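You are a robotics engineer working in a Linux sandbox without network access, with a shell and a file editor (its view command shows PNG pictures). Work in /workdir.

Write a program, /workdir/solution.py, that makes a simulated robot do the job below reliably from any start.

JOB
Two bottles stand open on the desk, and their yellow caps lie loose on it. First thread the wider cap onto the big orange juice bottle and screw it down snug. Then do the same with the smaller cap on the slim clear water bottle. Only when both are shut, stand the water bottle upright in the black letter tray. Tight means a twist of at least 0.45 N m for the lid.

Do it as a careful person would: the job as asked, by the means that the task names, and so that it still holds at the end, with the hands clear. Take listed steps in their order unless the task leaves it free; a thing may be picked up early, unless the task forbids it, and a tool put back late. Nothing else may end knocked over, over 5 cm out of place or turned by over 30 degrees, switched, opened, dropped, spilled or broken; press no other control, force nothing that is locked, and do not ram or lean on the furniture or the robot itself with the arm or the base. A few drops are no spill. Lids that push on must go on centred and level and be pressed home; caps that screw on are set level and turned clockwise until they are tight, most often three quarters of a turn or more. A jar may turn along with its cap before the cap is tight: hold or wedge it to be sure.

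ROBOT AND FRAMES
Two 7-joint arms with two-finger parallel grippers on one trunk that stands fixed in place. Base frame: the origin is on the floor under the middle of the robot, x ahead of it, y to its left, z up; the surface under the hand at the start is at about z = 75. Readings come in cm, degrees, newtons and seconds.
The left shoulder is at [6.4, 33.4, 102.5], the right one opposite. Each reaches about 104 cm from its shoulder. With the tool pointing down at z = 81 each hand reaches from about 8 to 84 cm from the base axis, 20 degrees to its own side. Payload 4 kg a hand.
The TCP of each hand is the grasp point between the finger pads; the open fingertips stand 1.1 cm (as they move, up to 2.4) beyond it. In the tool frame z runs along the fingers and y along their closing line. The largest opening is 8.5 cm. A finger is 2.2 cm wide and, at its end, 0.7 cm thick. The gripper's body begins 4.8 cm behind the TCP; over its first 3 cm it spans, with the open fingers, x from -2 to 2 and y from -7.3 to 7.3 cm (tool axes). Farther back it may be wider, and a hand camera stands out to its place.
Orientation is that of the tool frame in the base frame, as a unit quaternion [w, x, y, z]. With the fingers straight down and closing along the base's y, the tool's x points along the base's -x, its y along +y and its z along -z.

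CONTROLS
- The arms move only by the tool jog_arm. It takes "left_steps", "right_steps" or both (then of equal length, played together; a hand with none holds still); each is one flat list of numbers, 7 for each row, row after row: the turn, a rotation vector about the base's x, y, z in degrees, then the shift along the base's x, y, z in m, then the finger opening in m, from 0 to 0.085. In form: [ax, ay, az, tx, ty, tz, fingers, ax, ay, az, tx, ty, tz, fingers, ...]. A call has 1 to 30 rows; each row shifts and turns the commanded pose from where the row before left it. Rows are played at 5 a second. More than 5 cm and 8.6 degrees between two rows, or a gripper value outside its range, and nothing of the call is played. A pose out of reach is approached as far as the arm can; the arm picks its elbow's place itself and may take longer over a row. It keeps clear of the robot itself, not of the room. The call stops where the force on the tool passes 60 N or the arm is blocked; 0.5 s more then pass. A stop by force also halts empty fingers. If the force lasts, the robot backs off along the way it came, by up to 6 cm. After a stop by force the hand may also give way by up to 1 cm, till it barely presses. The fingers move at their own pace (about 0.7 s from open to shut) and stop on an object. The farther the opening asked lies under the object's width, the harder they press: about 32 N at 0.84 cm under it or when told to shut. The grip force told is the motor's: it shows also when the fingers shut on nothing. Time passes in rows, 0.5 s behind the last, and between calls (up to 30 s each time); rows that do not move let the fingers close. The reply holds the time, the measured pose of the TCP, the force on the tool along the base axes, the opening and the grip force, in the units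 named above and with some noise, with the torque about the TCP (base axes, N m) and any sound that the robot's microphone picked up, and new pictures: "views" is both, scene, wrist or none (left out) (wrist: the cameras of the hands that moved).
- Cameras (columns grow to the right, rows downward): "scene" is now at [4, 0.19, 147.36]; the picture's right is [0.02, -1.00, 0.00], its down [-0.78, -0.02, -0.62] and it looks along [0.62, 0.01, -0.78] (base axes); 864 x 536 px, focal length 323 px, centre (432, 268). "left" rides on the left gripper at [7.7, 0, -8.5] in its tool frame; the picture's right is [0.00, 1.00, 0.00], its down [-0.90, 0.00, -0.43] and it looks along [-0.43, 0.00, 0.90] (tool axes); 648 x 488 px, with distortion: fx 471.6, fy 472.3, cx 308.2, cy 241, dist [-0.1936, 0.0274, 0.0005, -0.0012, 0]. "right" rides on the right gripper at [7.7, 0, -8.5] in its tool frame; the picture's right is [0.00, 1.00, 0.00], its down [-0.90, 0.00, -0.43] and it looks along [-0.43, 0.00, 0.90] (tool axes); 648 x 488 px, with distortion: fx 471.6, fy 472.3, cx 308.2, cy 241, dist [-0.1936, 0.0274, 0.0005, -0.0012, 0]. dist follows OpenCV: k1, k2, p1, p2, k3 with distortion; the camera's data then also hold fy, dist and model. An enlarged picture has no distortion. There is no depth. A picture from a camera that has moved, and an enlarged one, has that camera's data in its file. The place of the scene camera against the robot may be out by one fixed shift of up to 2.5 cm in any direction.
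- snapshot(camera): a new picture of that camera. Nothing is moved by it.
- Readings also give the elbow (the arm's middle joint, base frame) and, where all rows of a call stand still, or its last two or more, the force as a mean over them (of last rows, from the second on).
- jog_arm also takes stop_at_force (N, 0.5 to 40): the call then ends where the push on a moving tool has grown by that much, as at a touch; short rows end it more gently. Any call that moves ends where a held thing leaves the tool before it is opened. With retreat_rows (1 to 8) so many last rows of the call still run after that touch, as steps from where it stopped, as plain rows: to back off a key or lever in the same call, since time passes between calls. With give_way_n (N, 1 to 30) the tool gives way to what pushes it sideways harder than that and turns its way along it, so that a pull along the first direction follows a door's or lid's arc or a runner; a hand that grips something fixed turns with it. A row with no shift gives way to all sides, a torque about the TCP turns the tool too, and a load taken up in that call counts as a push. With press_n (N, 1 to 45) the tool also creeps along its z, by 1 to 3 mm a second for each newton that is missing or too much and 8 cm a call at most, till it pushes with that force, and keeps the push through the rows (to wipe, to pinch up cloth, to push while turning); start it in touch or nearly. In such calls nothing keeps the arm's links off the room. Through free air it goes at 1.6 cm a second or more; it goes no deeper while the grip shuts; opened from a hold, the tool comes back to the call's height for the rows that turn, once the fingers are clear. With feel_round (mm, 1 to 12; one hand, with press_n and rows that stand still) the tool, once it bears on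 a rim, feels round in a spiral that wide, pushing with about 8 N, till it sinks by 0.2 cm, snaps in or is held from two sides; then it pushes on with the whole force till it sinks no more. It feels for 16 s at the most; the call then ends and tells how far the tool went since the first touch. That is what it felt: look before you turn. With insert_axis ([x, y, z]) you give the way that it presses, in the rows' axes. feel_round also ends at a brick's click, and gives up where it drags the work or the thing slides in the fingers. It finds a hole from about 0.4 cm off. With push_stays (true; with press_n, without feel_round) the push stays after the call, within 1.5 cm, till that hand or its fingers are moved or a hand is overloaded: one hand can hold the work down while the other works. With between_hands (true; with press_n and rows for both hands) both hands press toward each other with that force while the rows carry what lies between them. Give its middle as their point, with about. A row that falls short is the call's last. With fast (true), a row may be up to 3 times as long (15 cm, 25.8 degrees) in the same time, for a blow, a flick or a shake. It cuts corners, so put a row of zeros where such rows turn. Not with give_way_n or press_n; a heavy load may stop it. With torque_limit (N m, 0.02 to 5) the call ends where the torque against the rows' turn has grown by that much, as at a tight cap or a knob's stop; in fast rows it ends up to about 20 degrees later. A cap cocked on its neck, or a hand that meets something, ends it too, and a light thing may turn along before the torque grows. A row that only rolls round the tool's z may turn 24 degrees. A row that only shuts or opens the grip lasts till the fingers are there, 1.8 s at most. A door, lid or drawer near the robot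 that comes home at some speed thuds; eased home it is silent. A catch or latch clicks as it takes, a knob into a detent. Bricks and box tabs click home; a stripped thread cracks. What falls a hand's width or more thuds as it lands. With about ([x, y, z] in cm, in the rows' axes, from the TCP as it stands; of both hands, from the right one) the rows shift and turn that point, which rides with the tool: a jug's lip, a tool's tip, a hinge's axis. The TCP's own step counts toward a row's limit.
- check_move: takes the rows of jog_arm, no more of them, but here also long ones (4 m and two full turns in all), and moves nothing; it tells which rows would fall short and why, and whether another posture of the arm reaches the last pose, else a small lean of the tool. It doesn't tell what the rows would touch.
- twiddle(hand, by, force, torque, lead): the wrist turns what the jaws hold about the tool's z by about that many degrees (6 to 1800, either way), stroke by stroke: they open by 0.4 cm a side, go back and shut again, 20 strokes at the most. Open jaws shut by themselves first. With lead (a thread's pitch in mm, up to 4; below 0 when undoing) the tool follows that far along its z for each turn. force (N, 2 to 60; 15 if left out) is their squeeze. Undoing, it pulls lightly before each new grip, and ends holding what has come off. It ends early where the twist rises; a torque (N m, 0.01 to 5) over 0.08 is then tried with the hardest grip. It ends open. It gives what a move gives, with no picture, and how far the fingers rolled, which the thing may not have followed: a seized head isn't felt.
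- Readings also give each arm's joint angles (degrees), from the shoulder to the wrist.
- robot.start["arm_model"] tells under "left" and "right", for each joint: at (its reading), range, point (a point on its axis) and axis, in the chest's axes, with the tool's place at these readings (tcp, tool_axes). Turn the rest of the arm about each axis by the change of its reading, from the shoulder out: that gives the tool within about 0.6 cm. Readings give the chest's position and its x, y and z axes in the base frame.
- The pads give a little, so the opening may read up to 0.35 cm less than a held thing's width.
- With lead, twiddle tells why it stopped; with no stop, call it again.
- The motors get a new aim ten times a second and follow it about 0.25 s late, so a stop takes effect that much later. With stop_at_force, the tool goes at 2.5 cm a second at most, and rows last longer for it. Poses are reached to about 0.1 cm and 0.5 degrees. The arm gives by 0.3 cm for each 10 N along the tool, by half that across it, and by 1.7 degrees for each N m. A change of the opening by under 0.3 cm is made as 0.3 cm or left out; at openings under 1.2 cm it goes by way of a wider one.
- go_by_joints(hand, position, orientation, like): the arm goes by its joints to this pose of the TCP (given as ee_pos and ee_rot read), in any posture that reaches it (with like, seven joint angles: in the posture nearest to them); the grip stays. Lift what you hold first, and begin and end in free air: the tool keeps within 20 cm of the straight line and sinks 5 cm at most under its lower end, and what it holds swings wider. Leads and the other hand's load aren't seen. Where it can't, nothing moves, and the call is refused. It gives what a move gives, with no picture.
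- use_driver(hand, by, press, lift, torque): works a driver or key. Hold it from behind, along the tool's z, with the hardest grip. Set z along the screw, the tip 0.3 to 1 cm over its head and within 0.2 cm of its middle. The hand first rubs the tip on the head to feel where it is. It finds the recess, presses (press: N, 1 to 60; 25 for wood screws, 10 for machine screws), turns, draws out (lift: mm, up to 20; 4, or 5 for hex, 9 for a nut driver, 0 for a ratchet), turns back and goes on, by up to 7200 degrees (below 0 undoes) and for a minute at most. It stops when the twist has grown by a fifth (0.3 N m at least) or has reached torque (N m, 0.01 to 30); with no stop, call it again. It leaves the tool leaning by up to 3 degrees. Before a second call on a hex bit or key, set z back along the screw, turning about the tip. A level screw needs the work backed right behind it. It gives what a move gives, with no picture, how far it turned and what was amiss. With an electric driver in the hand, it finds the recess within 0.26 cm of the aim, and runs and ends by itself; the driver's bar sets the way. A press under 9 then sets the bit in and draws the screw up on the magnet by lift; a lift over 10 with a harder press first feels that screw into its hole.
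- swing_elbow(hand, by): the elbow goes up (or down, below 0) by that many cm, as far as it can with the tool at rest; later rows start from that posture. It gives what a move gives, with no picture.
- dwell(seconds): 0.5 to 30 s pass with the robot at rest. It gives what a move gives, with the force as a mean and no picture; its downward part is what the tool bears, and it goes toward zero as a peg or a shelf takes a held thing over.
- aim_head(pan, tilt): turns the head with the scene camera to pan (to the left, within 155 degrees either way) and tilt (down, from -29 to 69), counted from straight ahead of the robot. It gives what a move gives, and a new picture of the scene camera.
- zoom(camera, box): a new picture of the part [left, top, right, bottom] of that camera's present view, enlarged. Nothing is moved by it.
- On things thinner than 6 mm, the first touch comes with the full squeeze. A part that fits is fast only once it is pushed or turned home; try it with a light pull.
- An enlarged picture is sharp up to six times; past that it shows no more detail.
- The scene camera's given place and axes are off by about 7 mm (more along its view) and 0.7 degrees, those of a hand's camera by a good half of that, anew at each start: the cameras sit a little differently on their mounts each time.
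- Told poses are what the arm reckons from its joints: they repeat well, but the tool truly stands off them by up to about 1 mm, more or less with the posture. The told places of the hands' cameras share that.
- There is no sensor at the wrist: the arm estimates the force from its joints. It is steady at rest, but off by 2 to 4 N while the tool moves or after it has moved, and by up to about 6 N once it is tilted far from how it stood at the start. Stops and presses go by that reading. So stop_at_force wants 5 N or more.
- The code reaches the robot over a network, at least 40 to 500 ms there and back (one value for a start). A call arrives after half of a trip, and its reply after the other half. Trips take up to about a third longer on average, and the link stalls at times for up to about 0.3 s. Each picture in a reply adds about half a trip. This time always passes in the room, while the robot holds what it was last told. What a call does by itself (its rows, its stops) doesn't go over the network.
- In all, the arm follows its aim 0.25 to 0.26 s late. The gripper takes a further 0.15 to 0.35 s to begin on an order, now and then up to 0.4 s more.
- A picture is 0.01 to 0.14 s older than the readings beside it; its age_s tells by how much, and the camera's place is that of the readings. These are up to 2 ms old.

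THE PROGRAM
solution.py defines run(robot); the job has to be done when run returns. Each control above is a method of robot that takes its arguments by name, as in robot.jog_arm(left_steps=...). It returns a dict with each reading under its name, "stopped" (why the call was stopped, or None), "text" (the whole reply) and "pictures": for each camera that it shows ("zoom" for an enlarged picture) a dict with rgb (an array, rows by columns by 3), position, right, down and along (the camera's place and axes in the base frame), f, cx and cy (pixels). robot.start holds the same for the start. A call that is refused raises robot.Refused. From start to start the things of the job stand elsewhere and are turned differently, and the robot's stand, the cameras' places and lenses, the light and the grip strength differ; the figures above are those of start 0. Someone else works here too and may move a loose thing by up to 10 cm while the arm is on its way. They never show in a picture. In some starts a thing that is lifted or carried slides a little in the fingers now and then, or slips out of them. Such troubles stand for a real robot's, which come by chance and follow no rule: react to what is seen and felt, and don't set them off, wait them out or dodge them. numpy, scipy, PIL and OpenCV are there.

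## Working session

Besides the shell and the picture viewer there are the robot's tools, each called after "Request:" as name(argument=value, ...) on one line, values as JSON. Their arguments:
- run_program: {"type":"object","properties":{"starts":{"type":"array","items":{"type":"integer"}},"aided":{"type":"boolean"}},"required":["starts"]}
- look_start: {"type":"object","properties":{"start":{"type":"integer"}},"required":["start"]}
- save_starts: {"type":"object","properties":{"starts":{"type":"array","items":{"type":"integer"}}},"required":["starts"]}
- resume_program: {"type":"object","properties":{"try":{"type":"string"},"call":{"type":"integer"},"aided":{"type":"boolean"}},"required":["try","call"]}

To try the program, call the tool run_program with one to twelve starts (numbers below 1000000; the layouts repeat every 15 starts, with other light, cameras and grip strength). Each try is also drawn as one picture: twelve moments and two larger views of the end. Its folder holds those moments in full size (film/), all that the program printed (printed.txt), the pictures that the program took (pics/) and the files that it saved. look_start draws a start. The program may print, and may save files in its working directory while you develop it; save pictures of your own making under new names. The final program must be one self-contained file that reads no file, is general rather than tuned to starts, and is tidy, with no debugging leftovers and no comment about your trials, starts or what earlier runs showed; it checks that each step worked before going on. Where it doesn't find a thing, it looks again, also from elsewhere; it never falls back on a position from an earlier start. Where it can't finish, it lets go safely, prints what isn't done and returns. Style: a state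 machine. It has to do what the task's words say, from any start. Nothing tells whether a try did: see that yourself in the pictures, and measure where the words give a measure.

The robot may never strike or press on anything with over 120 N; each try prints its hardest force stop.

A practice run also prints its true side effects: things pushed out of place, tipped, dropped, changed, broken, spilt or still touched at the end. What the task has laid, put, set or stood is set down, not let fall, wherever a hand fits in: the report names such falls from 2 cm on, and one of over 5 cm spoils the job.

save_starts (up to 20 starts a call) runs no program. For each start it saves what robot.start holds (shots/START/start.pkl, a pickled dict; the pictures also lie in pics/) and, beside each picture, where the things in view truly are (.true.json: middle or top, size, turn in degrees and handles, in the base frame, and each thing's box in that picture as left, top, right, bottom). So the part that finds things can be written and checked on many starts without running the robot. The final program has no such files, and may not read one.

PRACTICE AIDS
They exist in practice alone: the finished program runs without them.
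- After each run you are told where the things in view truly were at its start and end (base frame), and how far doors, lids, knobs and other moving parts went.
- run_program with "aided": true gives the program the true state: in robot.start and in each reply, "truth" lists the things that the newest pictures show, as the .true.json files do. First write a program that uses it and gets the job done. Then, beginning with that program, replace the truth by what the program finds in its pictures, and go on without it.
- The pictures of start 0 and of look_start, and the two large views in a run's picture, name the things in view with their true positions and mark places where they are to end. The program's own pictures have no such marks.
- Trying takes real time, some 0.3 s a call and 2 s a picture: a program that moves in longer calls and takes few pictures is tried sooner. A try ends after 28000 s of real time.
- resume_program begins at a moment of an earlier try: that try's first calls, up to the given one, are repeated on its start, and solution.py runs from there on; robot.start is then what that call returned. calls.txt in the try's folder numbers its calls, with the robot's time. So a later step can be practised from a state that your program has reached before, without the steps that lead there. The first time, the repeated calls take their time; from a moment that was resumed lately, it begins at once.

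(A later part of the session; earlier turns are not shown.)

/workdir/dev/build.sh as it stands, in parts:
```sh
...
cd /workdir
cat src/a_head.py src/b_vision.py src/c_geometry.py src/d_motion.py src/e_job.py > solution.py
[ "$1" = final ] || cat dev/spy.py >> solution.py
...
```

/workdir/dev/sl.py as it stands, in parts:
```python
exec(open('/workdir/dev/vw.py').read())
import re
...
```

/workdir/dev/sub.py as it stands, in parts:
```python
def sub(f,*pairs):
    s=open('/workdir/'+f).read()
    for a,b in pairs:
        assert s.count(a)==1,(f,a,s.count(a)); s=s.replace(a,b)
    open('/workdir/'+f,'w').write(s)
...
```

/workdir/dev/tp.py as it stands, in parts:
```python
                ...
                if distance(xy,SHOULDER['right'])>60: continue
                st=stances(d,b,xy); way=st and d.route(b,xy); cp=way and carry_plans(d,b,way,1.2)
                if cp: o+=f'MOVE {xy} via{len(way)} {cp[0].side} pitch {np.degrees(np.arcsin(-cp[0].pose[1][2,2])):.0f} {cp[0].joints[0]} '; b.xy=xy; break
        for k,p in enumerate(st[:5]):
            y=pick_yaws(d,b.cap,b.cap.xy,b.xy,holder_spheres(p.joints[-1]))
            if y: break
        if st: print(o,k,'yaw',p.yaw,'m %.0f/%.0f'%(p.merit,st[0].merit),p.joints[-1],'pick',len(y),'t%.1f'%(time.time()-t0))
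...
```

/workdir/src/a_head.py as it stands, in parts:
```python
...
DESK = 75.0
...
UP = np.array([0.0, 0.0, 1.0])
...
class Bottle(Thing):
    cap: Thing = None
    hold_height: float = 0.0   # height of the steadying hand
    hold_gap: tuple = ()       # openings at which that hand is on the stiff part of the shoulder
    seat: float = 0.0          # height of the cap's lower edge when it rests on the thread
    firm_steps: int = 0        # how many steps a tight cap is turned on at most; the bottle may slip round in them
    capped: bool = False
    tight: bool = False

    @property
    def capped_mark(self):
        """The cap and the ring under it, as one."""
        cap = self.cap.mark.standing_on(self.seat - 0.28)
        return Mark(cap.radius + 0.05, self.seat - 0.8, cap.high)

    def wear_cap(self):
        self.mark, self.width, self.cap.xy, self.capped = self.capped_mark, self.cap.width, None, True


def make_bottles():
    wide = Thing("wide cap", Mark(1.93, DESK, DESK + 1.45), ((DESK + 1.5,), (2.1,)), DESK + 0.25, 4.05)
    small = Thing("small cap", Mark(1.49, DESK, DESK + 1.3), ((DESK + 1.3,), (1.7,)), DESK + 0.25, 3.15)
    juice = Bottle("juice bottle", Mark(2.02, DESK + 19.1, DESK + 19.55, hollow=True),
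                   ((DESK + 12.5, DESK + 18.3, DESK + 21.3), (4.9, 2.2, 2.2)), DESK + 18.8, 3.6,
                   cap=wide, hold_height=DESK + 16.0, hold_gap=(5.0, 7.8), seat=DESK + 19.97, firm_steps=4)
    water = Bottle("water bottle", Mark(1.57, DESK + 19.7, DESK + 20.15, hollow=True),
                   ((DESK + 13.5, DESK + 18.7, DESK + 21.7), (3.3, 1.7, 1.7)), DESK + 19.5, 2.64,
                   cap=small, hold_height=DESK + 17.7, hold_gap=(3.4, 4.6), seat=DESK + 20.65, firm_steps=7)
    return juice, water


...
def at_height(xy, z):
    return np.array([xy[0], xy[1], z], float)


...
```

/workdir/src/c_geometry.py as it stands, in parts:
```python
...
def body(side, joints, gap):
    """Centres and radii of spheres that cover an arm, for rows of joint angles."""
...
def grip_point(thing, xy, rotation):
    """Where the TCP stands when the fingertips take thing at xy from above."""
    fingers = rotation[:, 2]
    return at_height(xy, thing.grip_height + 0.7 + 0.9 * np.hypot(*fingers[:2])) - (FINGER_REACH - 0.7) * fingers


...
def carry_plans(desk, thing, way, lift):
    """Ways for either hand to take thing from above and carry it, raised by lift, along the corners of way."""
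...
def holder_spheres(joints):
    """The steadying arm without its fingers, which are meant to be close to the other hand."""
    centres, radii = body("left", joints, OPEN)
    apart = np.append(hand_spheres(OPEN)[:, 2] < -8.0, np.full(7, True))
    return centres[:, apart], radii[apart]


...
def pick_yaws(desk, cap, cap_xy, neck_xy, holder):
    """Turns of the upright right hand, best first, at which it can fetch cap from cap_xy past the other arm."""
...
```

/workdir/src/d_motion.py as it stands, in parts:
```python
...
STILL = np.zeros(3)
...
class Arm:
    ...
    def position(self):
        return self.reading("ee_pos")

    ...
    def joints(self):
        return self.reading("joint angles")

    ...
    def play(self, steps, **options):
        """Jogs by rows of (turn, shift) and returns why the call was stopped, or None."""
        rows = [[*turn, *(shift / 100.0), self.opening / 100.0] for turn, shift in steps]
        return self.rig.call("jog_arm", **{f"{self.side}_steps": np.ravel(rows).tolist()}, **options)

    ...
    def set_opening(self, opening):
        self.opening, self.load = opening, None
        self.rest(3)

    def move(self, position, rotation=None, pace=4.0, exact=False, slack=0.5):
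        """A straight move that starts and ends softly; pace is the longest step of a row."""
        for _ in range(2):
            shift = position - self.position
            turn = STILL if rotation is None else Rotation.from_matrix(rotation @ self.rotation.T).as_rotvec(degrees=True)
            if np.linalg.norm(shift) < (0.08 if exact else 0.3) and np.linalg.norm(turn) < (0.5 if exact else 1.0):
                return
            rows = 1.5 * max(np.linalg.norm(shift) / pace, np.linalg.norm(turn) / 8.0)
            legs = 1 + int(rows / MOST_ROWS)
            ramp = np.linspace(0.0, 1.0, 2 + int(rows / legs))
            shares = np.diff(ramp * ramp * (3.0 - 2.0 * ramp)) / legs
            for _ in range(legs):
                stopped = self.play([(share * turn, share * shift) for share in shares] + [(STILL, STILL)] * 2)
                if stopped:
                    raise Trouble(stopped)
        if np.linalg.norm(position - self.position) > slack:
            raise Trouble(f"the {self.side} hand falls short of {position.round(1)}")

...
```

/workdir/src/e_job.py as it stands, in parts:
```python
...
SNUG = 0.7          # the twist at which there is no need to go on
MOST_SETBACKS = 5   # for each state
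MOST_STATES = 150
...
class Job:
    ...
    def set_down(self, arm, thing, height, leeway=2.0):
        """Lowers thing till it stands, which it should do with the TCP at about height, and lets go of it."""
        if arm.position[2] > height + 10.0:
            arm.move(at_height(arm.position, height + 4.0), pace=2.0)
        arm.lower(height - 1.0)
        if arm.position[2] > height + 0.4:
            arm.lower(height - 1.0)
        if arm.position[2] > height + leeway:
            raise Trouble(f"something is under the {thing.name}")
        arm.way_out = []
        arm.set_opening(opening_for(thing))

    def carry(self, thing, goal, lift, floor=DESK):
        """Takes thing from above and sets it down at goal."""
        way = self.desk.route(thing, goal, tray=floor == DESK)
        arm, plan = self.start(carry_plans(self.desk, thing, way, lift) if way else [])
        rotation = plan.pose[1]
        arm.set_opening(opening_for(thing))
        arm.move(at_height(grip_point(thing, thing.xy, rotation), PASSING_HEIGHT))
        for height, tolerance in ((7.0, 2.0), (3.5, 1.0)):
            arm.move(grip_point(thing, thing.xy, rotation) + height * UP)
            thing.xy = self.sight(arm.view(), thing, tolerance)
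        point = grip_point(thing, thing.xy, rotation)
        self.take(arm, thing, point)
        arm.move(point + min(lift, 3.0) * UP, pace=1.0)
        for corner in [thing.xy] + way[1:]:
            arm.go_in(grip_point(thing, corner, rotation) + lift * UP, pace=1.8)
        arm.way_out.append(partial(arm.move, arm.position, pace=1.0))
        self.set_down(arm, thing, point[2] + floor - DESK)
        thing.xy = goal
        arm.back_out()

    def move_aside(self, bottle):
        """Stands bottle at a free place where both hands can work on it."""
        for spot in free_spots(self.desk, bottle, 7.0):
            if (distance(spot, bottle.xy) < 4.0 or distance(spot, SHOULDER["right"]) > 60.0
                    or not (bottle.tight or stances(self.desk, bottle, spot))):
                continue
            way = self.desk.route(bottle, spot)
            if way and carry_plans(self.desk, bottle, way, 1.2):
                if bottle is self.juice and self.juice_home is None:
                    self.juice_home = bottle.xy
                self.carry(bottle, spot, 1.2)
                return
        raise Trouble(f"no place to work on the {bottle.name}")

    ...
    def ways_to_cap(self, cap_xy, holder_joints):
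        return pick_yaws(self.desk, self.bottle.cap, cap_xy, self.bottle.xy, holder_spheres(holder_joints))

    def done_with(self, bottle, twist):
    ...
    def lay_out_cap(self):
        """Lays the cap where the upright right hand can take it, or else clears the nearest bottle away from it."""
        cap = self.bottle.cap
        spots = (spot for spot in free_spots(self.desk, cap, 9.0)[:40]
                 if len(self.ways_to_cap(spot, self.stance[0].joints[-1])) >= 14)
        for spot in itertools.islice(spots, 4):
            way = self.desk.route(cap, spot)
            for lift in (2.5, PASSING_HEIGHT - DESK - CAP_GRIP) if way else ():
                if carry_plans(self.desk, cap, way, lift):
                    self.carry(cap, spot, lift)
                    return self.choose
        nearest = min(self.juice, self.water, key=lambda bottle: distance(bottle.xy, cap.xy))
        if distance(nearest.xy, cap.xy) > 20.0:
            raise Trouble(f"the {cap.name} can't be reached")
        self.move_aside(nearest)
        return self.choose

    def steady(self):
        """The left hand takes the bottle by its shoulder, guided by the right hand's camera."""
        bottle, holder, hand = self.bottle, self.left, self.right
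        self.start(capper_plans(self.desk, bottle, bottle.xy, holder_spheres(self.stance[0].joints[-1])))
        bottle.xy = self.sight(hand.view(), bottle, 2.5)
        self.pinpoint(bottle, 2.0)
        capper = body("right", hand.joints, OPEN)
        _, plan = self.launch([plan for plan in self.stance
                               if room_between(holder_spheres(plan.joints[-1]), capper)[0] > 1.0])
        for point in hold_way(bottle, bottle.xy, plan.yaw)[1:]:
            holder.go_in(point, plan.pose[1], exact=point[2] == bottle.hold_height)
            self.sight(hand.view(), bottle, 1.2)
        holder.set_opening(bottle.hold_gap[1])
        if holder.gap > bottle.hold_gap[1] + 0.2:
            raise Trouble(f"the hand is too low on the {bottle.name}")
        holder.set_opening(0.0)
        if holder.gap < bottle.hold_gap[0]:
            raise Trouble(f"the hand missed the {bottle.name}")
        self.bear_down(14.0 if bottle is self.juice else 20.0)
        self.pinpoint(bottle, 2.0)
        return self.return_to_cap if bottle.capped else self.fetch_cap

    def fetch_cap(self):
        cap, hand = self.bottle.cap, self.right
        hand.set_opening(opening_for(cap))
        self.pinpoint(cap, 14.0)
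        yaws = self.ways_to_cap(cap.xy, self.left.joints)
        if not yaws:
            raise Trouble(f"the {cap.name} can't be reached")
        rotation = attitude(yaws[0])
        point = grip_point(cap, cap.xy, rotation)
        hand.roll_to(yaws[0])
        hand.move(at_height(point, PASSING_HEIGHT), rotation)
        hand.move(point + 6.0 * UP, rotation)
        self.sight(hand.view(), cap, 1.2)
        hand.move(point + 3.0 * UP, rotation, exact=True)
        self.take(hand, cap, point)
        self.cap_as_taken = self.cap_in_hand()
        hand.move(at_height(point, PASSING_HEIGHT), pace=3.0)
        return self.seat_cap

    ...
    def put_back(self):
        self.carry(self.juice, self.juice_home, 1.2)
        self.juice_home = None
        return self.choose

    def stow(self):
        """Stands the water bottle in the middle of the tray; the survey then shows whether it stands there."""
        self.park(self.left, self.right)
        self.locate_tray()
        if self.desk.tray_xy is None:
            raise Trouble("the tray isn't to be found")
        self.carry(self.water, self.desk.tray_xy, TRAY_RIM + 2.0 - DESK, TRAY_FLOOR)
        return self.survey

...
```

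```bash
cd /workdir && cat > /tmp/e1.py <<'EOF'
import sys; sys.path.insert(0,'/workdir/dev')
from sub import *
sub('src/a_head.py',
("""    hold_gap: tuple = ()       # openings at which that hand is on the stiff part of the shoulder
""","""    hold_gap: tuple = ()       # openings at which that hand is on the stiff part of the shoulder
    hold_opening: float = 0.0  # the opening that it asks for, which limits how far a thin wall can be pressed in
"""),
("cap=small, hold_height=DESK + 17.7, hold_gap=(3.4, 4.6), seat=DESK + 20.65, firm_steps=7)",
 "cap=small, hold_height=DESK + 17.95, hold_gap=(3.2, 4.4), hold_opening=2.8, seat=DESK + 20.65,\n                   firm_steps=7)"))
sub('src/d_motion.py',
("""    def move(self, position, rotation=None, pace=4.0, exact=False, slack=0.5):
""","""    def move(self, position, rotation=None, pace=4.0, exact=False, slack=0.5, **options):
"""),
("stopped = self.play([(share * turn, share * shift) for share in shares] + [(STILL, STILL)] * 2)",
 "stopped = self.play([(part * turn, part * shift) for part in shares] + [(STILL, STILL)] * 2, **options)"))
sub('src/e_job.py',
("MOST_SETBACKS = 5 ","WARY = 15.0         # the push at which a hand stops that comes down between things\nLOW_LIFT = 2.7      # more than a thing can slide in the fingers, so that it never drags\nMOST_SETBACKS = 5 "),
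("""        if arm.position[2] > height + 10.0:
            arm.move(at_height(arm.position, height + 4.0), pace=2.0)
""","""        if arm.position[2] > height + 4.5:
            arm.move(at_height(arm.position, height + 3.0), pace=2.0)
"""),
("            arm.move(grip_point(thing, thing.xy, rotation) + height * UP)\n","            arm.move(grip_point(thing, thing.xy, rotation) + height * UP, stop_at_force=WARY)\n"),
("carry_plans(self.desk, bottle, way, 1.2)","carry_plans(self.desk, bottle, way, LOW_LIFT)"),
("self.carry(bottle, spot, 1.2)","self.carry(bottle, spot, LOW_LIFT)"),
("self.carry(self.juice, self.juice_home, 1.2)","self.carry(self.juice, self.juice_home, LOW_LIFT)"),
("for lift in (2.5, PASSING","for lift in (LOW_LIFT, PASSING"),
("TRAY_RIM + 2.0 - DESK","TRAY_RIM + LOW_LIFT - DESK"),
("""        return pick_yaws(self.desk, self.bottle.cap, cap_xy, self.bottle.xy, holder_spheres(holder_joints))
""","""        holder = body("left", holder_joints, self.bottle.hold_gap[1])
        return pick_yaws(self.desk, self.bottle.cap, cap_xy, self.bottle.xy, holder)
"""),
("        holder.set_opening(0.0)\n","        holder.set_opening(bottle.hold_opening)\n"),
("        hand.move(point + 6.0 * UP, rotation)\n","        hand.move(point + 6.0 * UP, rotation, stop_at_force=WARY)\n"),
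)
sub('dev/tp.py',("holder_spheres(p.joints[-1]))","body('left',p.joints[-1],b.hold_gap[1]))"),("b,way,1.2","b,way,2.7"),("if y: break","if len(y)>=4: break"),("way,8.0","way,9.2"))
EOF
python3 /tmp/e1.py && dev/build.sh && python3 dev/tp.py
```

```text
1280 solution.py
0 juice [ 66. -33.]  0 yaw -72 m 70/70 [ 36.  68.   0.  62.  58. -43. 139.] pick 18 t0.4
0 water [48. 10.]  0 yaw -96 m 59/59 [-32.  59. -36. 104. -53.  61. -36.] pick 18 t0.3
    stow 2 ('left', 90, array([  28.,   23.,    0.,   66.,   -0.,   91., -150.]))
1 juice [ 27. -20.]  0 yaw -108 m 70/70 [  38.   52.   -0.  117. -108.   75.  -10.] pick 6 t0.3
1 water [49.  6.]  0 yaw -96 m 63/63 [-16.  54. -19. 103. -68.  70. -28.] pick 18 t0.3
    stow 2 ('left', 90, array([  32.,   27.,    0.,   59.,    0.,   94., -150.]))
2 juice [ 46. -17.]  0 yaw -108 m 74/74 [ 23.  60.   0.  86. -87.  77. -35.] pick 8 t0.4
2 water [67. -1.] MOVE [57. -3.] via2 left pitch 65 [  22.   40.    0.   42.  -15.   78. -143.]  0 yaw -72 m 67/67 [  10.   51.    0.  111. -113.   70.  -17.] pick 12 t0.5
    stow 2 ('left', 65, array([  27.,   28.,    0.,   64.,  -16.,   69., -139.]))
3 juice [ 59. -37.]  0 yaw -96 m 75/75 [ 35.  77.   0.  40. -92.  59. -65.] pick 18 t0.4
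3 water [74.  5.] MOVE [57. -3.] via2 left pitch 65 [ 29.  41.   0.  41.  15.  78. 143.]  0 yaw -72 m 67/67 [  10.   51.    0.  111. -113.   70.  -17.] pick 10 t0.4
    stow 2 ('left', 65, array([  27.,   28.,    0.,   64.,  -16.,   69., -139.]))
4 juice [ 45. -42.]  4 yaw -60 m 69/76 [  45.   65.  -33.   86.   -9.  -47. -145.] pick 0 t1.3
4 water [36.  3.]  4 yaw -120 m 63/68 [-27.  65. -51. 106. -33.  57. -48.] pick 0 t0.9
    stow 2 ('left', 90, array([  45.,   15.,    0.,   78.,   -0.,   88., -150.]))
5 juice [ 48. -19.]  0 yaw -84 m 74/74 [  29.   54.    0.  108. -121.   68.  -16.] pick 15 t0.4
5 water [69. 13.] MOVE [54.  3.] via2 left pitch 65 [ 25.  33.  -0.  54.  16.  73. 141.]  0 yaw -84 m 65/65 [ -0.  52.   0. 106. -91.  77. -22.] pick 18 t0.5
    stow 2 ('left', 65, array([  19.,   28.,    0.,   63.,  -24.,   82., -105.]))
6 juice [ 53. -26.]  4 yaw -60 m 64/77 [  24.   61.  -35.  103.   12.  -50. -154.] pick 0 t1.3
6 water [63.  7.] MOVE [54.  3.] via2 right pitch 65 [  28.   39.   -0.   44.  -15.   77. -142.]  0 yaw -84 m 65/65 [ -0.  52.   0. 106. -91.  77. -22.] pick 13 t0.5
    stow 2 ('left', 65, array([  23.,   19.,    0.,   76.,  -17.,   65., -137.]))
7 juice [50.  2.]  0 yaw -72 m 49/49 [   5.   51.    0.  126. -112.   77.   -2.] pick 18 t0.3
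7 water [61.  4.] MOVE [ 60. -12.] via2 left pitch 65 [ 36.  27.   0.  65.  16.  69. 139.]  0 yaw -108 m 62/62 [  3.  73. -32.  55. -51.  72. -62.] pick 17 t0.5
    stow 3 ('left', 65, array([  33.,   41.,   -0.,   41.,  -15.,   78., -143.]))
8 juice [ 63. -27.]  0 yaw -96 m 70/70 [ 27.  74.   0.  47. -90.  66. -61.] pick 18 t0.4
8 water [46.  6.]  0 yaw -96 m 65/65 [-17.  53. -19. 110. -69.  69. -24.] pick 18 t0.3
    stow 2 ('left', 90, array([  34.,   23.,    0.,   65.,    0.,   91., -150.]))
9 juice [ 73. -31.] MOVE [ 66. -33.] via2 right pitch 65 [  -5.   35.   -0.   52.  -15.   74. -141.]  0 yaw -72 m 70/70 [ 36.  68.   0.  63.  57. -43. 139.] pick 15 t0.5
9 water [69. 10.] MOVE [54.  3.] via2 left pitch 65 [ 27.  35.   0.  51.  15.  74. 141.]  0 yaw -84 m 65/65 [ -0.  52.   0. 106. -91.  77. -22.] pick 10 t0.4
    stow 2 ('left', 65, array([  23.,   19.,    0.,   76.,  -17.,   65., -137.]))
10 juice [43. -7.]  0 yaw -96 m 74/74 [ 13.  53.   0. 113. -94.  77. -14.] pick 18 t0.3
10 water [30.  8.]  4 yaw -120 m 60/63 [-27.  56. -37. 117. -42.  64. -31.] pick 0 t1.0
    stow 2 ('left', 90, array([  -9.,   11.,  -67.,   89.,   10.,   87., -132.]))
11 juice [ 46. -35.]  3 yaw -72 m 63/65 [ 63.  59.  18.  95.  25. -58. 155.] pick 0 t0.8
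11 water [48. -3.]  0 yaw -108 m 69/69 [-13.  61. -35.  92. -54.  63. -42.] pick 17 t0.3
    stow 2 ('left', 90, array([  41.,   34.,    0.,   47.,    0.,   99., -150.]))
12 juice [ 50. -31.]  0 yaw -84 m 76/76 [  39.   59.    0.   88. -124.   57.  -27.] pick 6 t0.3
12 water [60. -6.]  0 yaw -84 m 66/66 [  9.  56.   0.  91. -96.  72. -33.] pick 18 t0.4
    stow 2 ('left', 65, array([  28.,   35.,   -0.,   52.,  -15.,   74., -141.]))
13 juice [78. -6.] MOVE [ 63. -15.] via2 left pitch 45 [ 39.  47.   0.  41.  32.  60. 131.]  0 yaw -72 m 72/72 [  22.   58.    0.   92. -121.   61.  -26.] pick 18 t0.5
13 water [67. 14.] MOVE [51. -3.] via2 left pitch 65 [ 25.  30.   0.  60.  16.  71. 140.]  0 yaw -108 m 67/67 [-11.  64. -34.  84. -52.  66. -47.] pick 18 t0.5
    stow 2 ('right', 65, array([  20.,   24.,   -0.,   69.,  -24.,   80., -103.]))
14 juice [ 61. -29.]  0 yaw -72 m 70/70 [ 36.  62.   0.  79.  49. -49. 151.] pick 18 t0.4
14 water [60. 12.] MOVE [54.  3.] via2 right pitch 65 [  33.   41.    0.   41.  -15.   78. -143.]  0 yaw -84 m 65/65 [ -0.  52.   0. 106. -91.  77. -22.] pick 18 t0.5
    stow 2 ('left', 65, array([  23.,   19.,    0.,   76.,  -17.,   65., -137.]))
```

Request:
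run_program(starts=[34,21,23,40,26,33,29,43,39,37,31,30], aided=true)

```text
start 34: the program ran to its end; ended at 932 s after 428 calls; force stops 0; side effects: none; picture: runs/028_start34/film.png
truly, at the start (base frame, cm): orange juice bottle middle [44.8, -41.7, 85.4], turned -157.0 degrees; water bottle middle [35.5, 3.1, 85.6], turned -116.0 degrees; letter tray top [57.8, 19.8, 75.4], turned -177.0 degrees; letter tray middle [57.8, 19.8, 78.2], turned -177.0 degrees; lid middle [40.0, -5.0, 75.6], turned 90.0 degrees; lid middle [42.0, -29.0, 75.7], turned 90.0 degrees
truly, at the end (base frame, cm): orange juice bottle middle [44.6, -41.8, 85.4], turned -159.0 degrees; water bottle middle [57.0, 21.3, 86.0], turned -117.0 degrees; letter tray top [57.8, 19.8, 75.4], turned -177.0 degrees; lid middle [44.6, -41.8, 95.4], turned -24.0 degrees
[0 s] survey
[20 s] choose [ 44.6 -41.4] [35.2  3.3] [ 41.8 -28.5] [39.6 -4.7]
[20 s] lay_out_cap
[55 s] choose [ 42. -45.] [35.2  3.3] [ 41.8 -28.5] [39.6 -4.7]
[55 s] lay_out_cap
[88 s] choose [ 39. -48.] [35.2  3.3] [ 41.8 -28.5] [39.6 -4.7]
[88 s] lay_out_cap
[121 s] choose [ 36. -45.] [35.2  3.3] [ 41.8 -28.5] [39.6 -4.7]
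[121 s] lay_out_cap
[152 s] choose [ 39. -48.] [35.2  3.3] [ 41.8 -28.5] [39.6 -4.7]
[152 s] lay_out_cap
[183 s] choose [ 36. -45.] [35.2  3.3] [ 41.8 -28.5] [39.6 -4.7]
[183 s] lay_out_cap
[217 s] choose [ 39. -48.] [35.2  3.3] [ 41.8 -28.5] [39.6 -4.7]
[217 s] lay_out_cap
[247 s] choose [ 36. -45.] [35.2  3.3] [ 41.8 -28.5] [39.6 -4.7]
[247 s] lay_out_cap
lay_out_cap: stopped in row 7 (right hand): the held thing left the tool; the commanded pose is now the measured one
[267 s] recover
[274 s] survey
[291 s] choose [ 38.4 -46.7] [35.2  3.3] [ 41.8 -28.5] [39.6 -4.7]
[291 s] lay_out_cap
lay_out_cap: the juice bottle has moved
[305 s] recover
[308 s] survey
[325 s] choose [ 37.4 -46.3] [35.1  3.3] [ 41.8 -28.5] [39.5 -4.7]
[325 s] lay_out_cap
[359 s] choose [ 36. -42.] [35.1  3.3] [ 41.8 -28.5] [39.5 -4.7]
[359 s] lay_out_cap
[405 s] choose [ 36. -42.] [35.1  3.3] [ 57. -27.] [39.5 -4.7]
[405 s] steady
[454 s] fetch_cap
[488 s] seat_cap
[509 s] screw_down
[521 s] tighten
The wide cap is on the juice bottle, tightened with 0.63 N m.
[548 s] let_go
[569 s] choose [ 36.1 -42.3] [35.1  3.3] [39.5 -4.7]
[569 s] lay_out_cap
[622 s] choose [ 36.1 -42.3] [35.1  3.3] [42. -9.]
[622 s] steady
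[666 s] fetch_cap
[701 s] seat_cap
[720 s] screw_down
[749 s] tighten
The small cap is on the water bottle, tightened with 0.68 N m.
[799 s] let_go
[819 s] choose [ 36.1 -42.3] [35.2  3.2]
[819 s] put_back
[859 s] choose [ 44.6 -41.4] [35.2  3.2]
[859 s] stow
[904 s] survey
[926 s] choose [ 44.3 -41.3] [57.4 20.8]
[926 s] finish
Both bottles are shut, and the water bottle stands in the tray.

start 21: the program ran to its end; ended at 577 s after 245 calls; force stops 0; side effects: none; picture: runs/028_start21/film.png
truly, at the start (base frame, cm): orange juice bottle middle [53.4, -26.3, 85.4], turned -46.0 degrees; water bottle middle [62.6, 6.6, 85.6], turned 127.0 degrees; letter tray top [60.8, 36.4, 75.4], turned -148.0 degrees; lid middle [42.0, -24.0, 75.7], turned 90.0 degrees; lid middle [40.0, 0.0, 75.6], turned 90.0 degrees
truly, at the end (base frame, cm): orange juice bottle middle [53.6, -26.4, 85.4], turned -45.0 degrees; water bottle middle [60.1, 35.4, 86.0], turned 114.0 degrees; lid middle [60.1, 35.4, 96.4], turned 41.0 degrees; lid middle [53.6, -26.4, 95.4], turned 92.0 degrees
[0 s] survey
[25 s] choose [ 53.1 -25.5] [61.9  7.2] [ 41.6 -23.1] [39.3  0.5]
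[25 s] lay_out_cap
[73 s] choose [ 53.1 -25.5] [61.9  7.2] [ 36. -24.] [39.3  0.5]
[73 s] steady
[129 s] fetch_cap
[164 s] seat_cap
[187 s] screw_down
[218 s] tighten
The wide cap is on the juice bottle, tightened with 0.76 N m.
[236 s] let_go
[259 s] choose [ 53.4 -26.2] [61.9  7.2] [39.3  0.5]
[259 s] bring_near
[304 s] choose [ 53.4 -26.2] [54.  3.] [39.3  0.5]
[304 s] steady
[353 s] fetch_cap
[388 s] seat_cap
SLIDE 0.42
[420 s] screw_down
[434 s] tighten
The small cap is on the water bottle, tightened with 0.64 N m.
[469 s] let_go
[490 s] choose [ 53.4 -26.2] [54.2  2.4]
[490 s] stow
[548 s] survey
[571 s] choose [ 53.2 -25.6] [60.  35.6]
[571 s] finish
Both bottles are shut, and the water bottle stands in the tray.

start 23: the program ran to its end; ended at 445 s after 198 calls; force stops 0; side effects: none; picture: runs/028_start23/film.png
truly, at the start (base frame, cm): orange juice bottle middle [63.0, -27.2, 85.4], turned -12.0 degrees; water bottle middle [45.9, 6.2, 85.6], turned 167.0 degrees; letter tray top [49.1, 37.5, 75.4], turned 89.0 degrees; lid middle [42.0, -34.0, 75.7], turned 90.0 degrees
truly, at the end (base frame, cm): orange juice bottle middle [63.0, -27.3, 85.4], turned -10.0 degrees; water bottle middle [47.0, 38.1, 86.0], turned 157.0 degrees; lid middle [47.0, 38.1, 96.4], turned -114.0 degrees
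[0 s] survey
[25 s] choose [ 62.7 -27.1] [45.7  6.2] [ 41.8 -33.7] [39.7 -9.9]
[25 s] steady
[76 s] fetch_cap
[109 s] seat_cap
[121 s] screw_down
[134 s] tighten
The wide cap is on the juice bottle, tightened with 0.71 N m.
[157 s] let_go
[178 s] choose [ 62.9 -27.2] [45.7  6.2] [39.7 -9.9]
[178 s] steady
[235 s] fetch_cap
[266 s] seat_cap
[278 s] screw_down
[291 s] tighten
The small cap is on the water bottle, tightened with 0.69 N m.
[341 s] let_go
[362 s] choose [ 62.9 -27.2] [45.6  6.2]
[362 s] stow
[416 s] survey
[440 s] choose [ 62.7 -27.1] [47.1 37.8]
[440 s] finish
Both bottles are shut, and the water bottle stands in the tray.

start 40: the program ran to its end; ended at 416 s after 181 calls; force stops 0; side effects: none; picture: runs/028_start40/film.png
truly, at the start (base frame, cm): orange juice bottle middle [42.8, -6.7, 85.4], turned 164.0 degrees; water bottle middle [30.4, 7.7, 85.6], turned -71.0 degrees; letter tray top [38.2, 39.5, 75.4], turned 55.0 degrees; lid middle [37.0, -29.0, 75.7], turned 90.0 degrees; letter tray middle [38.2, 39.5, 78.2], turned 55.0 degrees; lid middle [35.0, -5.0, 75.6], turned 90.0 degrees
truly, at the end (base frame, cm): orange juice bottle middle [42.8, -6.7, 85.4], turned 163.0 degrees; water bottle middle [30.4, 7.7, 85.6], turned -71.0 degrees; letter tray top [38.2, 39.5, 75.4], turned 55.0 degrees; letter tray middle [38.2, 39.5, 78.2], turned 55.0 degrees
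[0 s] survey
[20 s] choose [42.5 -6.9] [30.2  7.2] [ 36.7 -29.1] [34.8 -5.3]
[20 s] steady
[68 s] fetch_cap
[100 s] seat_cap
[111 s] screw_down
[124 s] tighten
The wide cap is on the juice bottle, tightened with 0.75 N m.
[144 s] let_go
[164 s] choose [42.7 -6.8] [30.2  7.2] [34.8 -5.3]
[164 s] lay_out_cap
[219 s] choose [42.7 -6.8] [30.2  7.2] [ 36. -21.]
[219 s] steady
steady: no clear way for the arm
[252 s] recover
[255 s] survey
[273 s] choose [42.4 -7. ] [30.2  7.1] [ 36.  -21.1]
[273 s] steady
steady: no clear way for the arm
[292 s] recover
[294 s] survey
[311 s] choose [42.4 -6.9] [30.2  7.2] [ 36.1 -21.1]
[311 s] steady
steady: no clear way for the arm
[331 s] recover
[332 s] survey
[350 s] choose [42.4 -7. ] [30.2  7.2] [ 36.1 -21.1]
[350 s] steady
steady: no clear way for the arm
[369 s] recover
[371 s] survey
[388 s] choose [42.4 -7. ] [30.2  7.2] [ 36.1 -21.1]
[388 s] steady
steady: no clear way for the arm
[408 s] give_up
Not done: the water bottle isn't shut tight; the water bottle doesn't stand in the tray.

start 26: the program ran to its end; ended at 492 s after 225 calls; force stops 0; side effects: none; picture: runs/028_start26/film.png
truly, at the start (base frame, cm): orange juice bottle middle [46.0, -35.1, 85.4], turned 122.0 degrees; water bottle middle [47.6, -2.7, 85.6], turned -16.0 degrees; letter tray top [48.4, 38.0, 75.4], turned 87.0 degrees; lid middle [37.0, -34.0, 75.7], turned 90.0 degrees; lid middle [35.0, -10.0, 75.6], turned 90.0 degrees; letter tray middle [48.4, 38.0, 78.2], turned 87.0 degrees
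truly, at the end (base frame, cm): orange juice bottle middle [46.0, -35.3, 85.4], turned 109.0 degrees; water bottle middle [47.1, 39.8, 86.0], turned -26.0 degrees; letter tray top [48.4, 38.0, 75.4], turned 87.0 degrees; lid middle [47.1, 39.8, 96.4], turned -109.0 degrees; lid middle [46.0, -35.3, 95.4], turned -106.0 degrees
[0 s] survey
[21 s] choose [ 45.8 -34.7] [47.3 -2.5] [ 36.6 -33.5] [34.6 -9.8]
[21 s] lay_out_cap
[75 s] choose [ 45.8 -34.7] [47.3 -2.5] [ 57. -21.] [34.6 -9.8]
[75 s] steady
[128 s] fetch_cap
[157 s] seat_cap
SLIDE 0.13
[173 s] screw_down
[189 s] tighten
The wide cap is on the juice bottle, tightened with 0.66 N m.
[212 s] let_go
[233 s] choose [ 46.1 -35.3] [47.3 -2.5] [34.6 -9.8]
[233 s] steady
[286 s] fetch_cap
[316 s] seat_cap
[332 s] screw_down
[345 s] tighten
The small cap is on the water bottle, tightened with 0.71 N m.
[390 s] let_go
[410 s] choose [ 46.1 -35.3] [47.6 -2.6]
[410 s] stow
[466 s] survey
[487 s] choose [ 45.7 -34.8] [47.  39.7]
[487 s] finish
Both bottles are shut, and the water bottle stands in the tray.

start 33: the program ran to its end; ended at 1099 s after 428 calls; force stops 0; side effects: none; picture: runs/028_start33/film.png
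truly, at the start (base frame, cm): orange juice bottle middle [59.1, -36.9, 85.4], turned 178.0 degrees; water bottle middle [73.8, 5.0, 85.6], turned -173.0 degrees; letter tray top [43.2, 36.9, 75.4], turned -35.0 degrees; lid middle [42.0, -24.0, 75.7], turned 90.0 degrees; lid middle [40.0, 0.0, 75.6], turned 90.0 degrees
truly, at the end (base frame, cm): orange juice bottle middle [59.3, -36.8, 85.4], turned -177.0 degrees; water bottle middle [57.7, -3.4, 85.6], turned -173.0 degrees; letter tray top [43.2, 36.9, 75.4], turned -35.0 degrees; lid middle [59.3, -36.8, 95.4], turned 155.0 degrees
[0 s] survey
[28 s] choose [ 58.8 -36.6] [73.4  5.1] [ 41.6 -23.8] [39.6 -0.1]
[28 s] steady
[82 s] fetch_cap
[122 s] seat_cap
SLIDE -0.21
[148 s] screw_down
[166 s] tighten
The wide cap is on the juice bottle, tightened with 0.73 N m.
[193 s] let_go
[216 s] choose [ 59.3 -37. ] [73.4  5.1] [39.6 -0.1]
[216 s] bring_near
[261 s] choose [ 59.3 -37. ] [57. -3.] [39.6 -0.1]
[261 s] steady
[321 s] fetch_cap
[358 s] seat_cap
seat_cap: the right hand falls short of [ 57.2  -3.3 103.5]
[362 s] recover
[396 s] survey
[426 s] choose [ 58.8 -36.3] [56.8 -3.2] [39.6 -0.1]
[426 s] steady
[477 s] fetch_cap
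[514 s] seat_cap
seat_cap: the right hand falls short of [ 57.3  -3.3 103.5]
[518 s] recover
recover: stopped in row 14 (right hand): the held thing left the tool; the commanded pose is now the measured one
[524 s] recover
[546 s] survey
[577 s] choose [ 58.9 -36.4] [56.9 -3.2] [38.1 -2.3]
[577 s] steady
[629 s] fetch_cap
[665 s] seat_cap
seat_cap: the small cap doesn't sit on the neck
[696 s] recover
[738 s] survey
[770 s] choose [ 58.9 -37. ] [57.4 -3.7] [38.7 -2.4]
[770 s] steady
[813 s] fetch_cap
[849 s] seat_cap
seat_cap: the small cap doesn't sit on the neck
[881 s] recover
recover: stopped in row 10 (right hand): the held thing left the tool; the commanded pose is now the measured one
[890 s] recover
[909 s] survey
[945 s] choose [ 58.9 -37. ] [57.5 -3.7] [41.9 -5. ]
[945 s] steady
[988 s] fetch_cap
[1026 s] seat_cap
seat_cap: the small cap doesn't sit on the neck
[1058 s] give_up
give_up: stopped in row 10 (right hand): the held thing left the tool; the commanded pose is now the measured one
Not done: the water bottle isn't shut tight; the water bottle doesn't stand in the tray.

start 29: the program ran to its end; ended at 505 s after 217 calls; force stops 0; side effects: none; picture: runs/028_start29/film.png
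truly, at the start (base frame, cm): orange juice bottle middle [61.2, -29.3, 85.4], turned 130.0 degrees; water bottle middle [60.1, 12.1, 85.6], turned 61.0 degrees; letter tray top [56.0, 34.8, 75.4], turned 100.0 degrees; lid middle [35.0, -5.0, 75.6], turned 90.0 degrees; lid middle [37.0, -29.0, 75.7], turned 90.0 degrees; letter tray middle [56.0, 34.8, 78.2], turned 100.0 degrees
truly, at the end (base frame, cm): orange juice bottle middle [61.5, -29.4, 85.4], turned 129.0 degrees; water bottle middle [54.0, 36.2, 86.0], turned 47.0 degrees; letter tray top [56.0, 34.8, 75.4], turned 100.0 degrees; lid middle [54.0, 36.2, 96.4], turned -141.0 degrees
[0 s] survey
[28 s] choose [ 61.5 -29.2] [60.5 12.4] [ 37.3 -28.8] [35.1 -5. ]
[28 s] steady
[78 s] fetch_cap
[112 s] seat_cap
[126 s] screw_down
[138 s] tighten
The wide cap is on the juice bottle, tightened with 0.67 N m.
[165 s] let_go
[188 s] choose [ 61.5 -29.3] [60.5 12.4] [35.1 -5. ]
[188 s] bring_near
[231 s] choose [ 61.5 -29.3] [54.  3.] [35.1 -5. ]
[231 s] steady
[283 s] fetch_cap
[316 s] seat_cap
SLIDE 0.1
[334 s] screw_down
[347 s] tighten
The small cap is on the water bottle, tightened with 0.65 N m.
[398 s] let_go
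[419 s] choose [ 61.5 -29.3] [53.8  2.7]
[419 s] stow
[475 s] survey
[500 s] choose [ 61.7 -29.2] [54.3 35.9]
[500 s] finish
Both bottles are shut, and the water bottle stands in the tray.

start 43: the program ran to its end; ended at 571 s after 237 calls; force stops 0; side effects: none; picture: runs/028_start43/film.png
truly, at the start (base frame, cm): orange juice bottle middle [78.2, -6.3, 85.4], turned 135.0 degrees; water bottle middle [67.1, 14.3, 85.6], turned 12.0 degrees; letter tray top [37.3, 27.3, 75.4], turned -7.0 degrees; letter tray middle [37.3, 27.3, 78.2], turned -7.0 degrees; lid middle [35.0, -5.0, 75.6], turned 90.0 degrees
truly, at the end (base frame, cm): orange juice bottle middle [78.5, -6.6, 85.4], turned 134.0 degrees; water bottle middle [38.9, 27.0, 86.0], turned 7.0 degrees; letter tray top [37.3, 27.3, 75.4], turned -7.0 degrees; lid middle [38.9, 27.0, 96.4], turned -135.0 degrees
truly, parts that move: clamp jaw slides from 0 (shut) to 32 (open) mm: -0 at the start, -0 to -0 on the way, -0 at the end
[0 s] survey
[29 s] choose [78.2 -6.4] [67.2 14.3] [ 37. -29.] [35.  -4.9]
[29 s] bring_near
[73 s] choose [ 63. -15.] [67.2 14.3] [ 37. -29.] [35.  -4.9]
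[73 s] steady
[129 s] fetch_cap
[165 s] seat_cap
[177 s] screw_down
[190 s] tighten
The wide cap is on the juice bottle, tightened with 0.72 N m.
[212 s] let_go
[234 s] choose [ 63.  -15.3] [67.2 14.3] [35.  -4.9]
[234 s] bring_near
[278 s] choose [ 63.  -15.3] [54. -3.] [35.  -4.9]
[278 s] steady
[334 s] fetch_cap
[367 s] seat_cap
[384 s] screw_down
[397 s] tighten
The small cap is on the water bottle, tightened with 0.73 N m.
[423 s] let_go
[444 s] choose [ 63.  -15.3] [53.9 -3.4]
[444 s] put_back
[490 s] choose [78.2 -6.4] [53.9 -3.4]
[490 s] stow
[541 s] survey
[566 s] choose [78.4 -6.6] [39.  27.1]
[566 s] finish
Both bottles are shut, and the water bottle stands in the tray.

start 39: the program ran to its end; ended at 567 s after 262 calls; force stops 0; side effects: none; picture: runs/028_start39/film.png
truly, at the start (base frame, cm): orange juice bottle middle [72.7, -30.8, 85.4], turned 157.0 degrees; water bottle middle [68.7, 9.7, 85.6], turned -116.0 degrees; letter tray top [61.4, 36.3, 75.4], turned 78.0 degrees; lid middle [45.0, -5.0, 75.6], turned 90.0 degrees; lid middle [47.0, -29.0, 75.7], turned 90.0 degrees; letter tray middle [61.4, 36.3, 78.2], turned 78.0 degrees
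truly, at the end (base frame, cm): orange juice bottle middle [72.8, -31.0, 85.4], turned 158.0 degrees; water bottle middle [60.2, 38.5, 86.0], turned -137.0 degrees; letter tray top [61.4, 36.3, 75.4], turned 78.0 degrees; lid middle [60.2, 38.5, 96.4], turned 160.0 degrees
[0 s] survey
[24 s] choose [ 72.8 -31. ] [69.   9.6] [ 47.1 -29.2] [45.2 -5.3]
[24 s] bring_near
[56 s] choose [ 66. -33.] [69.   9.6] [ 47.1 -29.2] [45.2 -5.3]
[56 s] steady
[104 s] fetch_cap
[140 s] seat_cap
[159 s] screw_down
[190 s] tighten
The wide cap is on the juice bottle, tightened with 0.63 N m.
[211 s] let_go
[234 s] choose [ 66.1 -33.1] [69.   9.6] [45.2 -5.3]
[234 s] bring_near
[277 s] choose [ 66.1 -33.1] [54.  3.] [45.2 -5.3]
[277 s] steady
[331 s] fetch_cap
[362 s] seat_cap
[376 s] screw_down
[389 s] tighten
The small cap is on the water bottle, tightened with 0.65 N m.
[438 s] let_go
[458 s] choose [ 66.1 -33.1] [54.1  2.7]
[458 s] put_back
[494 s] choose [ 72.8 -31. ] [54.1  2.7]
[494 s] stow
[541 s] survey
[562 s] choose [ 72.9 -31.1] [60.2 38.5]
[562 s] finish
Both bottles are shut, and the water bottle stands in the tray.

start 37: the program ran to its end; ended at 515 s after 231 calls; force stops 0; side effects: none; picture: runs/028_start37/film.png
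truly, at the start (base frame, cm): orange juice bottle middle [49.5, 1.5, 85.4], turned -151.0 degrees; water bottle middle [60.6, 4.3, 85.6], turned -81.0 degrees; letter tray top [56.3, 35.5, 75.4], turned 157.0 degrees; lid middle [35.0, -5.0, 75.6], turned 90.0 degrees; lid middle [37.0, -29.0, 75.7], turned 90.0 degrees; letter tray middle [56.3, 35.5, 78.2], turned 157.0 degrees
truly, at the end (base frame, cm): orange juice bottle middle [49.4, 1.4, 85.4], turned -152.0 degrees; water bottle middle [56.5, 35.5, 86.0], turned -91.0 degrees; letter tray top [56.3, 35.5, 75.4], turned 157.0 degrees; lid middle [56.5, 35.5, 96.4], turned -105.0 degrees
[0 s] survey
[26 s] choose [49.8  0.9] [61.   3.7] [ 37.1 -29.7] [35.  -5.9]
[26 s] steady
[75 s] fetch_cap
[110 s] seat_cap
[122 s] screw_down
[134 s] tighten
The wide cap is on the juice bottle, tightened with 0.75 N m.
[185 s] let_go
[206 s] choose [49.5  1.3] [61.   3.7] [35.  -5.9]
[206 s] bring_near
[246 s] choose [49.5  1.3] [ 60. -12.] [35.  -5.9]
[246 s] steady
[297 s] fetch_cap
[330 s] seat_cap
[343 s] screw_down
[376 s] tighten
The small cap is on the water bottle, tightened with 0.79 N m.
[403 s] let_go
[426 s] choose [49.5  1.3] [ 59.7 -12.5]
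[426 s] stow
[484 s] survey
[510 s] choose [49.6  0.8] [56.8 36. ]
[510 s] finish
Both bottles are shut, and the water bottle stands in the tray.

start 31: the program ran to its end; ended at 474 s after 193 calls; force stops 0; side effects: none; picture: runs/028_start31/film.png
truly, at the start (base frame, cm): orange juice bottle middle [27.3, -19.9, 85.4], turned 20.0 degrees; water bottle middle [48.9, 6.2, 85.6], turned 19.0 degrees; letter tray top [37.9, 33.9, 75.4], turned 136.0 degrees; lid middle [37.0, -29.0, 75.7], turned 90.0 degrees; lid middle [35.0, -5.0, 75.6], turned 90.0 degrees
truly, at the end (base frame, cm): orange juice bottle middle [27.5, -20.1, 85.4], turned 21.0 degrees; water bottle middle [38.8, 33.8, 86.0], turned 11.0 degrees; letter tray top [37.9, 33.9, 75.4], turned 136.0 degrees; lid middle [38.8, 33.8, 96.4], turned -113.0 degrees; lid middle [27.5, -20.1, 95.4], turned 67.0 degrees
[0 s] survey
[31 s] choose [ 27.2 -20.3] [48.9  5.8] [ 36.8 -29.3] [34.9 -5.5]
[31 s] steady
[84 s] fetch_cap
[123 s] seat_cap
[142 s] screw_down
[156 s] tighten
The wide cap is on the juice bottle, tightened with 0.80 N m.
[184 s] let_go
[204 s] choose [ 27.5 -20.2] [48.9  5.8] [34.9 -5.5]
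[204 s] steady
[257 s] fetch_cap
[294 s] seat_cap
[312 s] screw_down
[327 s] tighten
The small cap is on the water bottle, tightened with 0.80 N m.
[361 s] let_go
[384 s] choose [ 27.5 -20.2] [49.1  5.9]
[384 s] stow
[442 s] survey
[468 s] choose [ 27.3 -20.5] [39.1 33.9]
[468 s] finish
Both bottles are shut, and the water bottle stands in the tray.

start 30: the program ran to its end; ended at 441 s after 205 calls; force stops 0; side effects: none; picture: runs/028_start30/film.png
truly, at the start (base frame, cm): orange juice bottle middle [66.1, -33.0, 85.4], turned 60.0 degrees; water bottle middle [48.2, 10.4, 85.6], turned 63.0 degrees; letter tray top [45.2, 36.9, 75.4], turned 176.0 degrees; lid middle [42.0, -34.0, 75.7], turned 90.0 degrees; lid middle [40.0, -10.0, 75.6], turned 90.0 degrees
truly, at the end (base frame, cm): orange juice bottle middle [66.1, -33.2, 85.4], turned 60.0 degrees; water bottle middle [45.1, 36.0, 86.0], turned 63.0 degrees; lid middle [45.1, 36.0, 96.4], turned -105.0 degrees
[0 s] survey
[23 s] choose [ 66.1 -32.6] [48.  10.7] [ 42.1 -33.7] [39.9 -9.6]
[23 s] steady
[68 s] fetch_cap
[102 s] seat_cap
[113 s] screw_down
[125 s] tighten
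The wide cap is on the juice bottle, tightened with 0.71 N m.
[145 s] let_go
[166 s] choose [ 66.  -33.3] [48.  10.7] [39.9 -9.6]
[166 s] steady
[221 s] fetch_cap
[252 s] seat_cap
SLIDE 0.74
[280 s] screw_down
[294 s] tighten
The small cap is on the water bottle, tightened with 0.67 N m.
[340 s] let_go
[360 s] choose [ 66.  -33.3] [48.1 10.4]
[360 s] stow
[413 s] survey
[436 s] choose [ 66.  -32.7] [45.2 35.7]
[436 s] finish
Both bottles are shut, and the water bottle stands in the tray.
```

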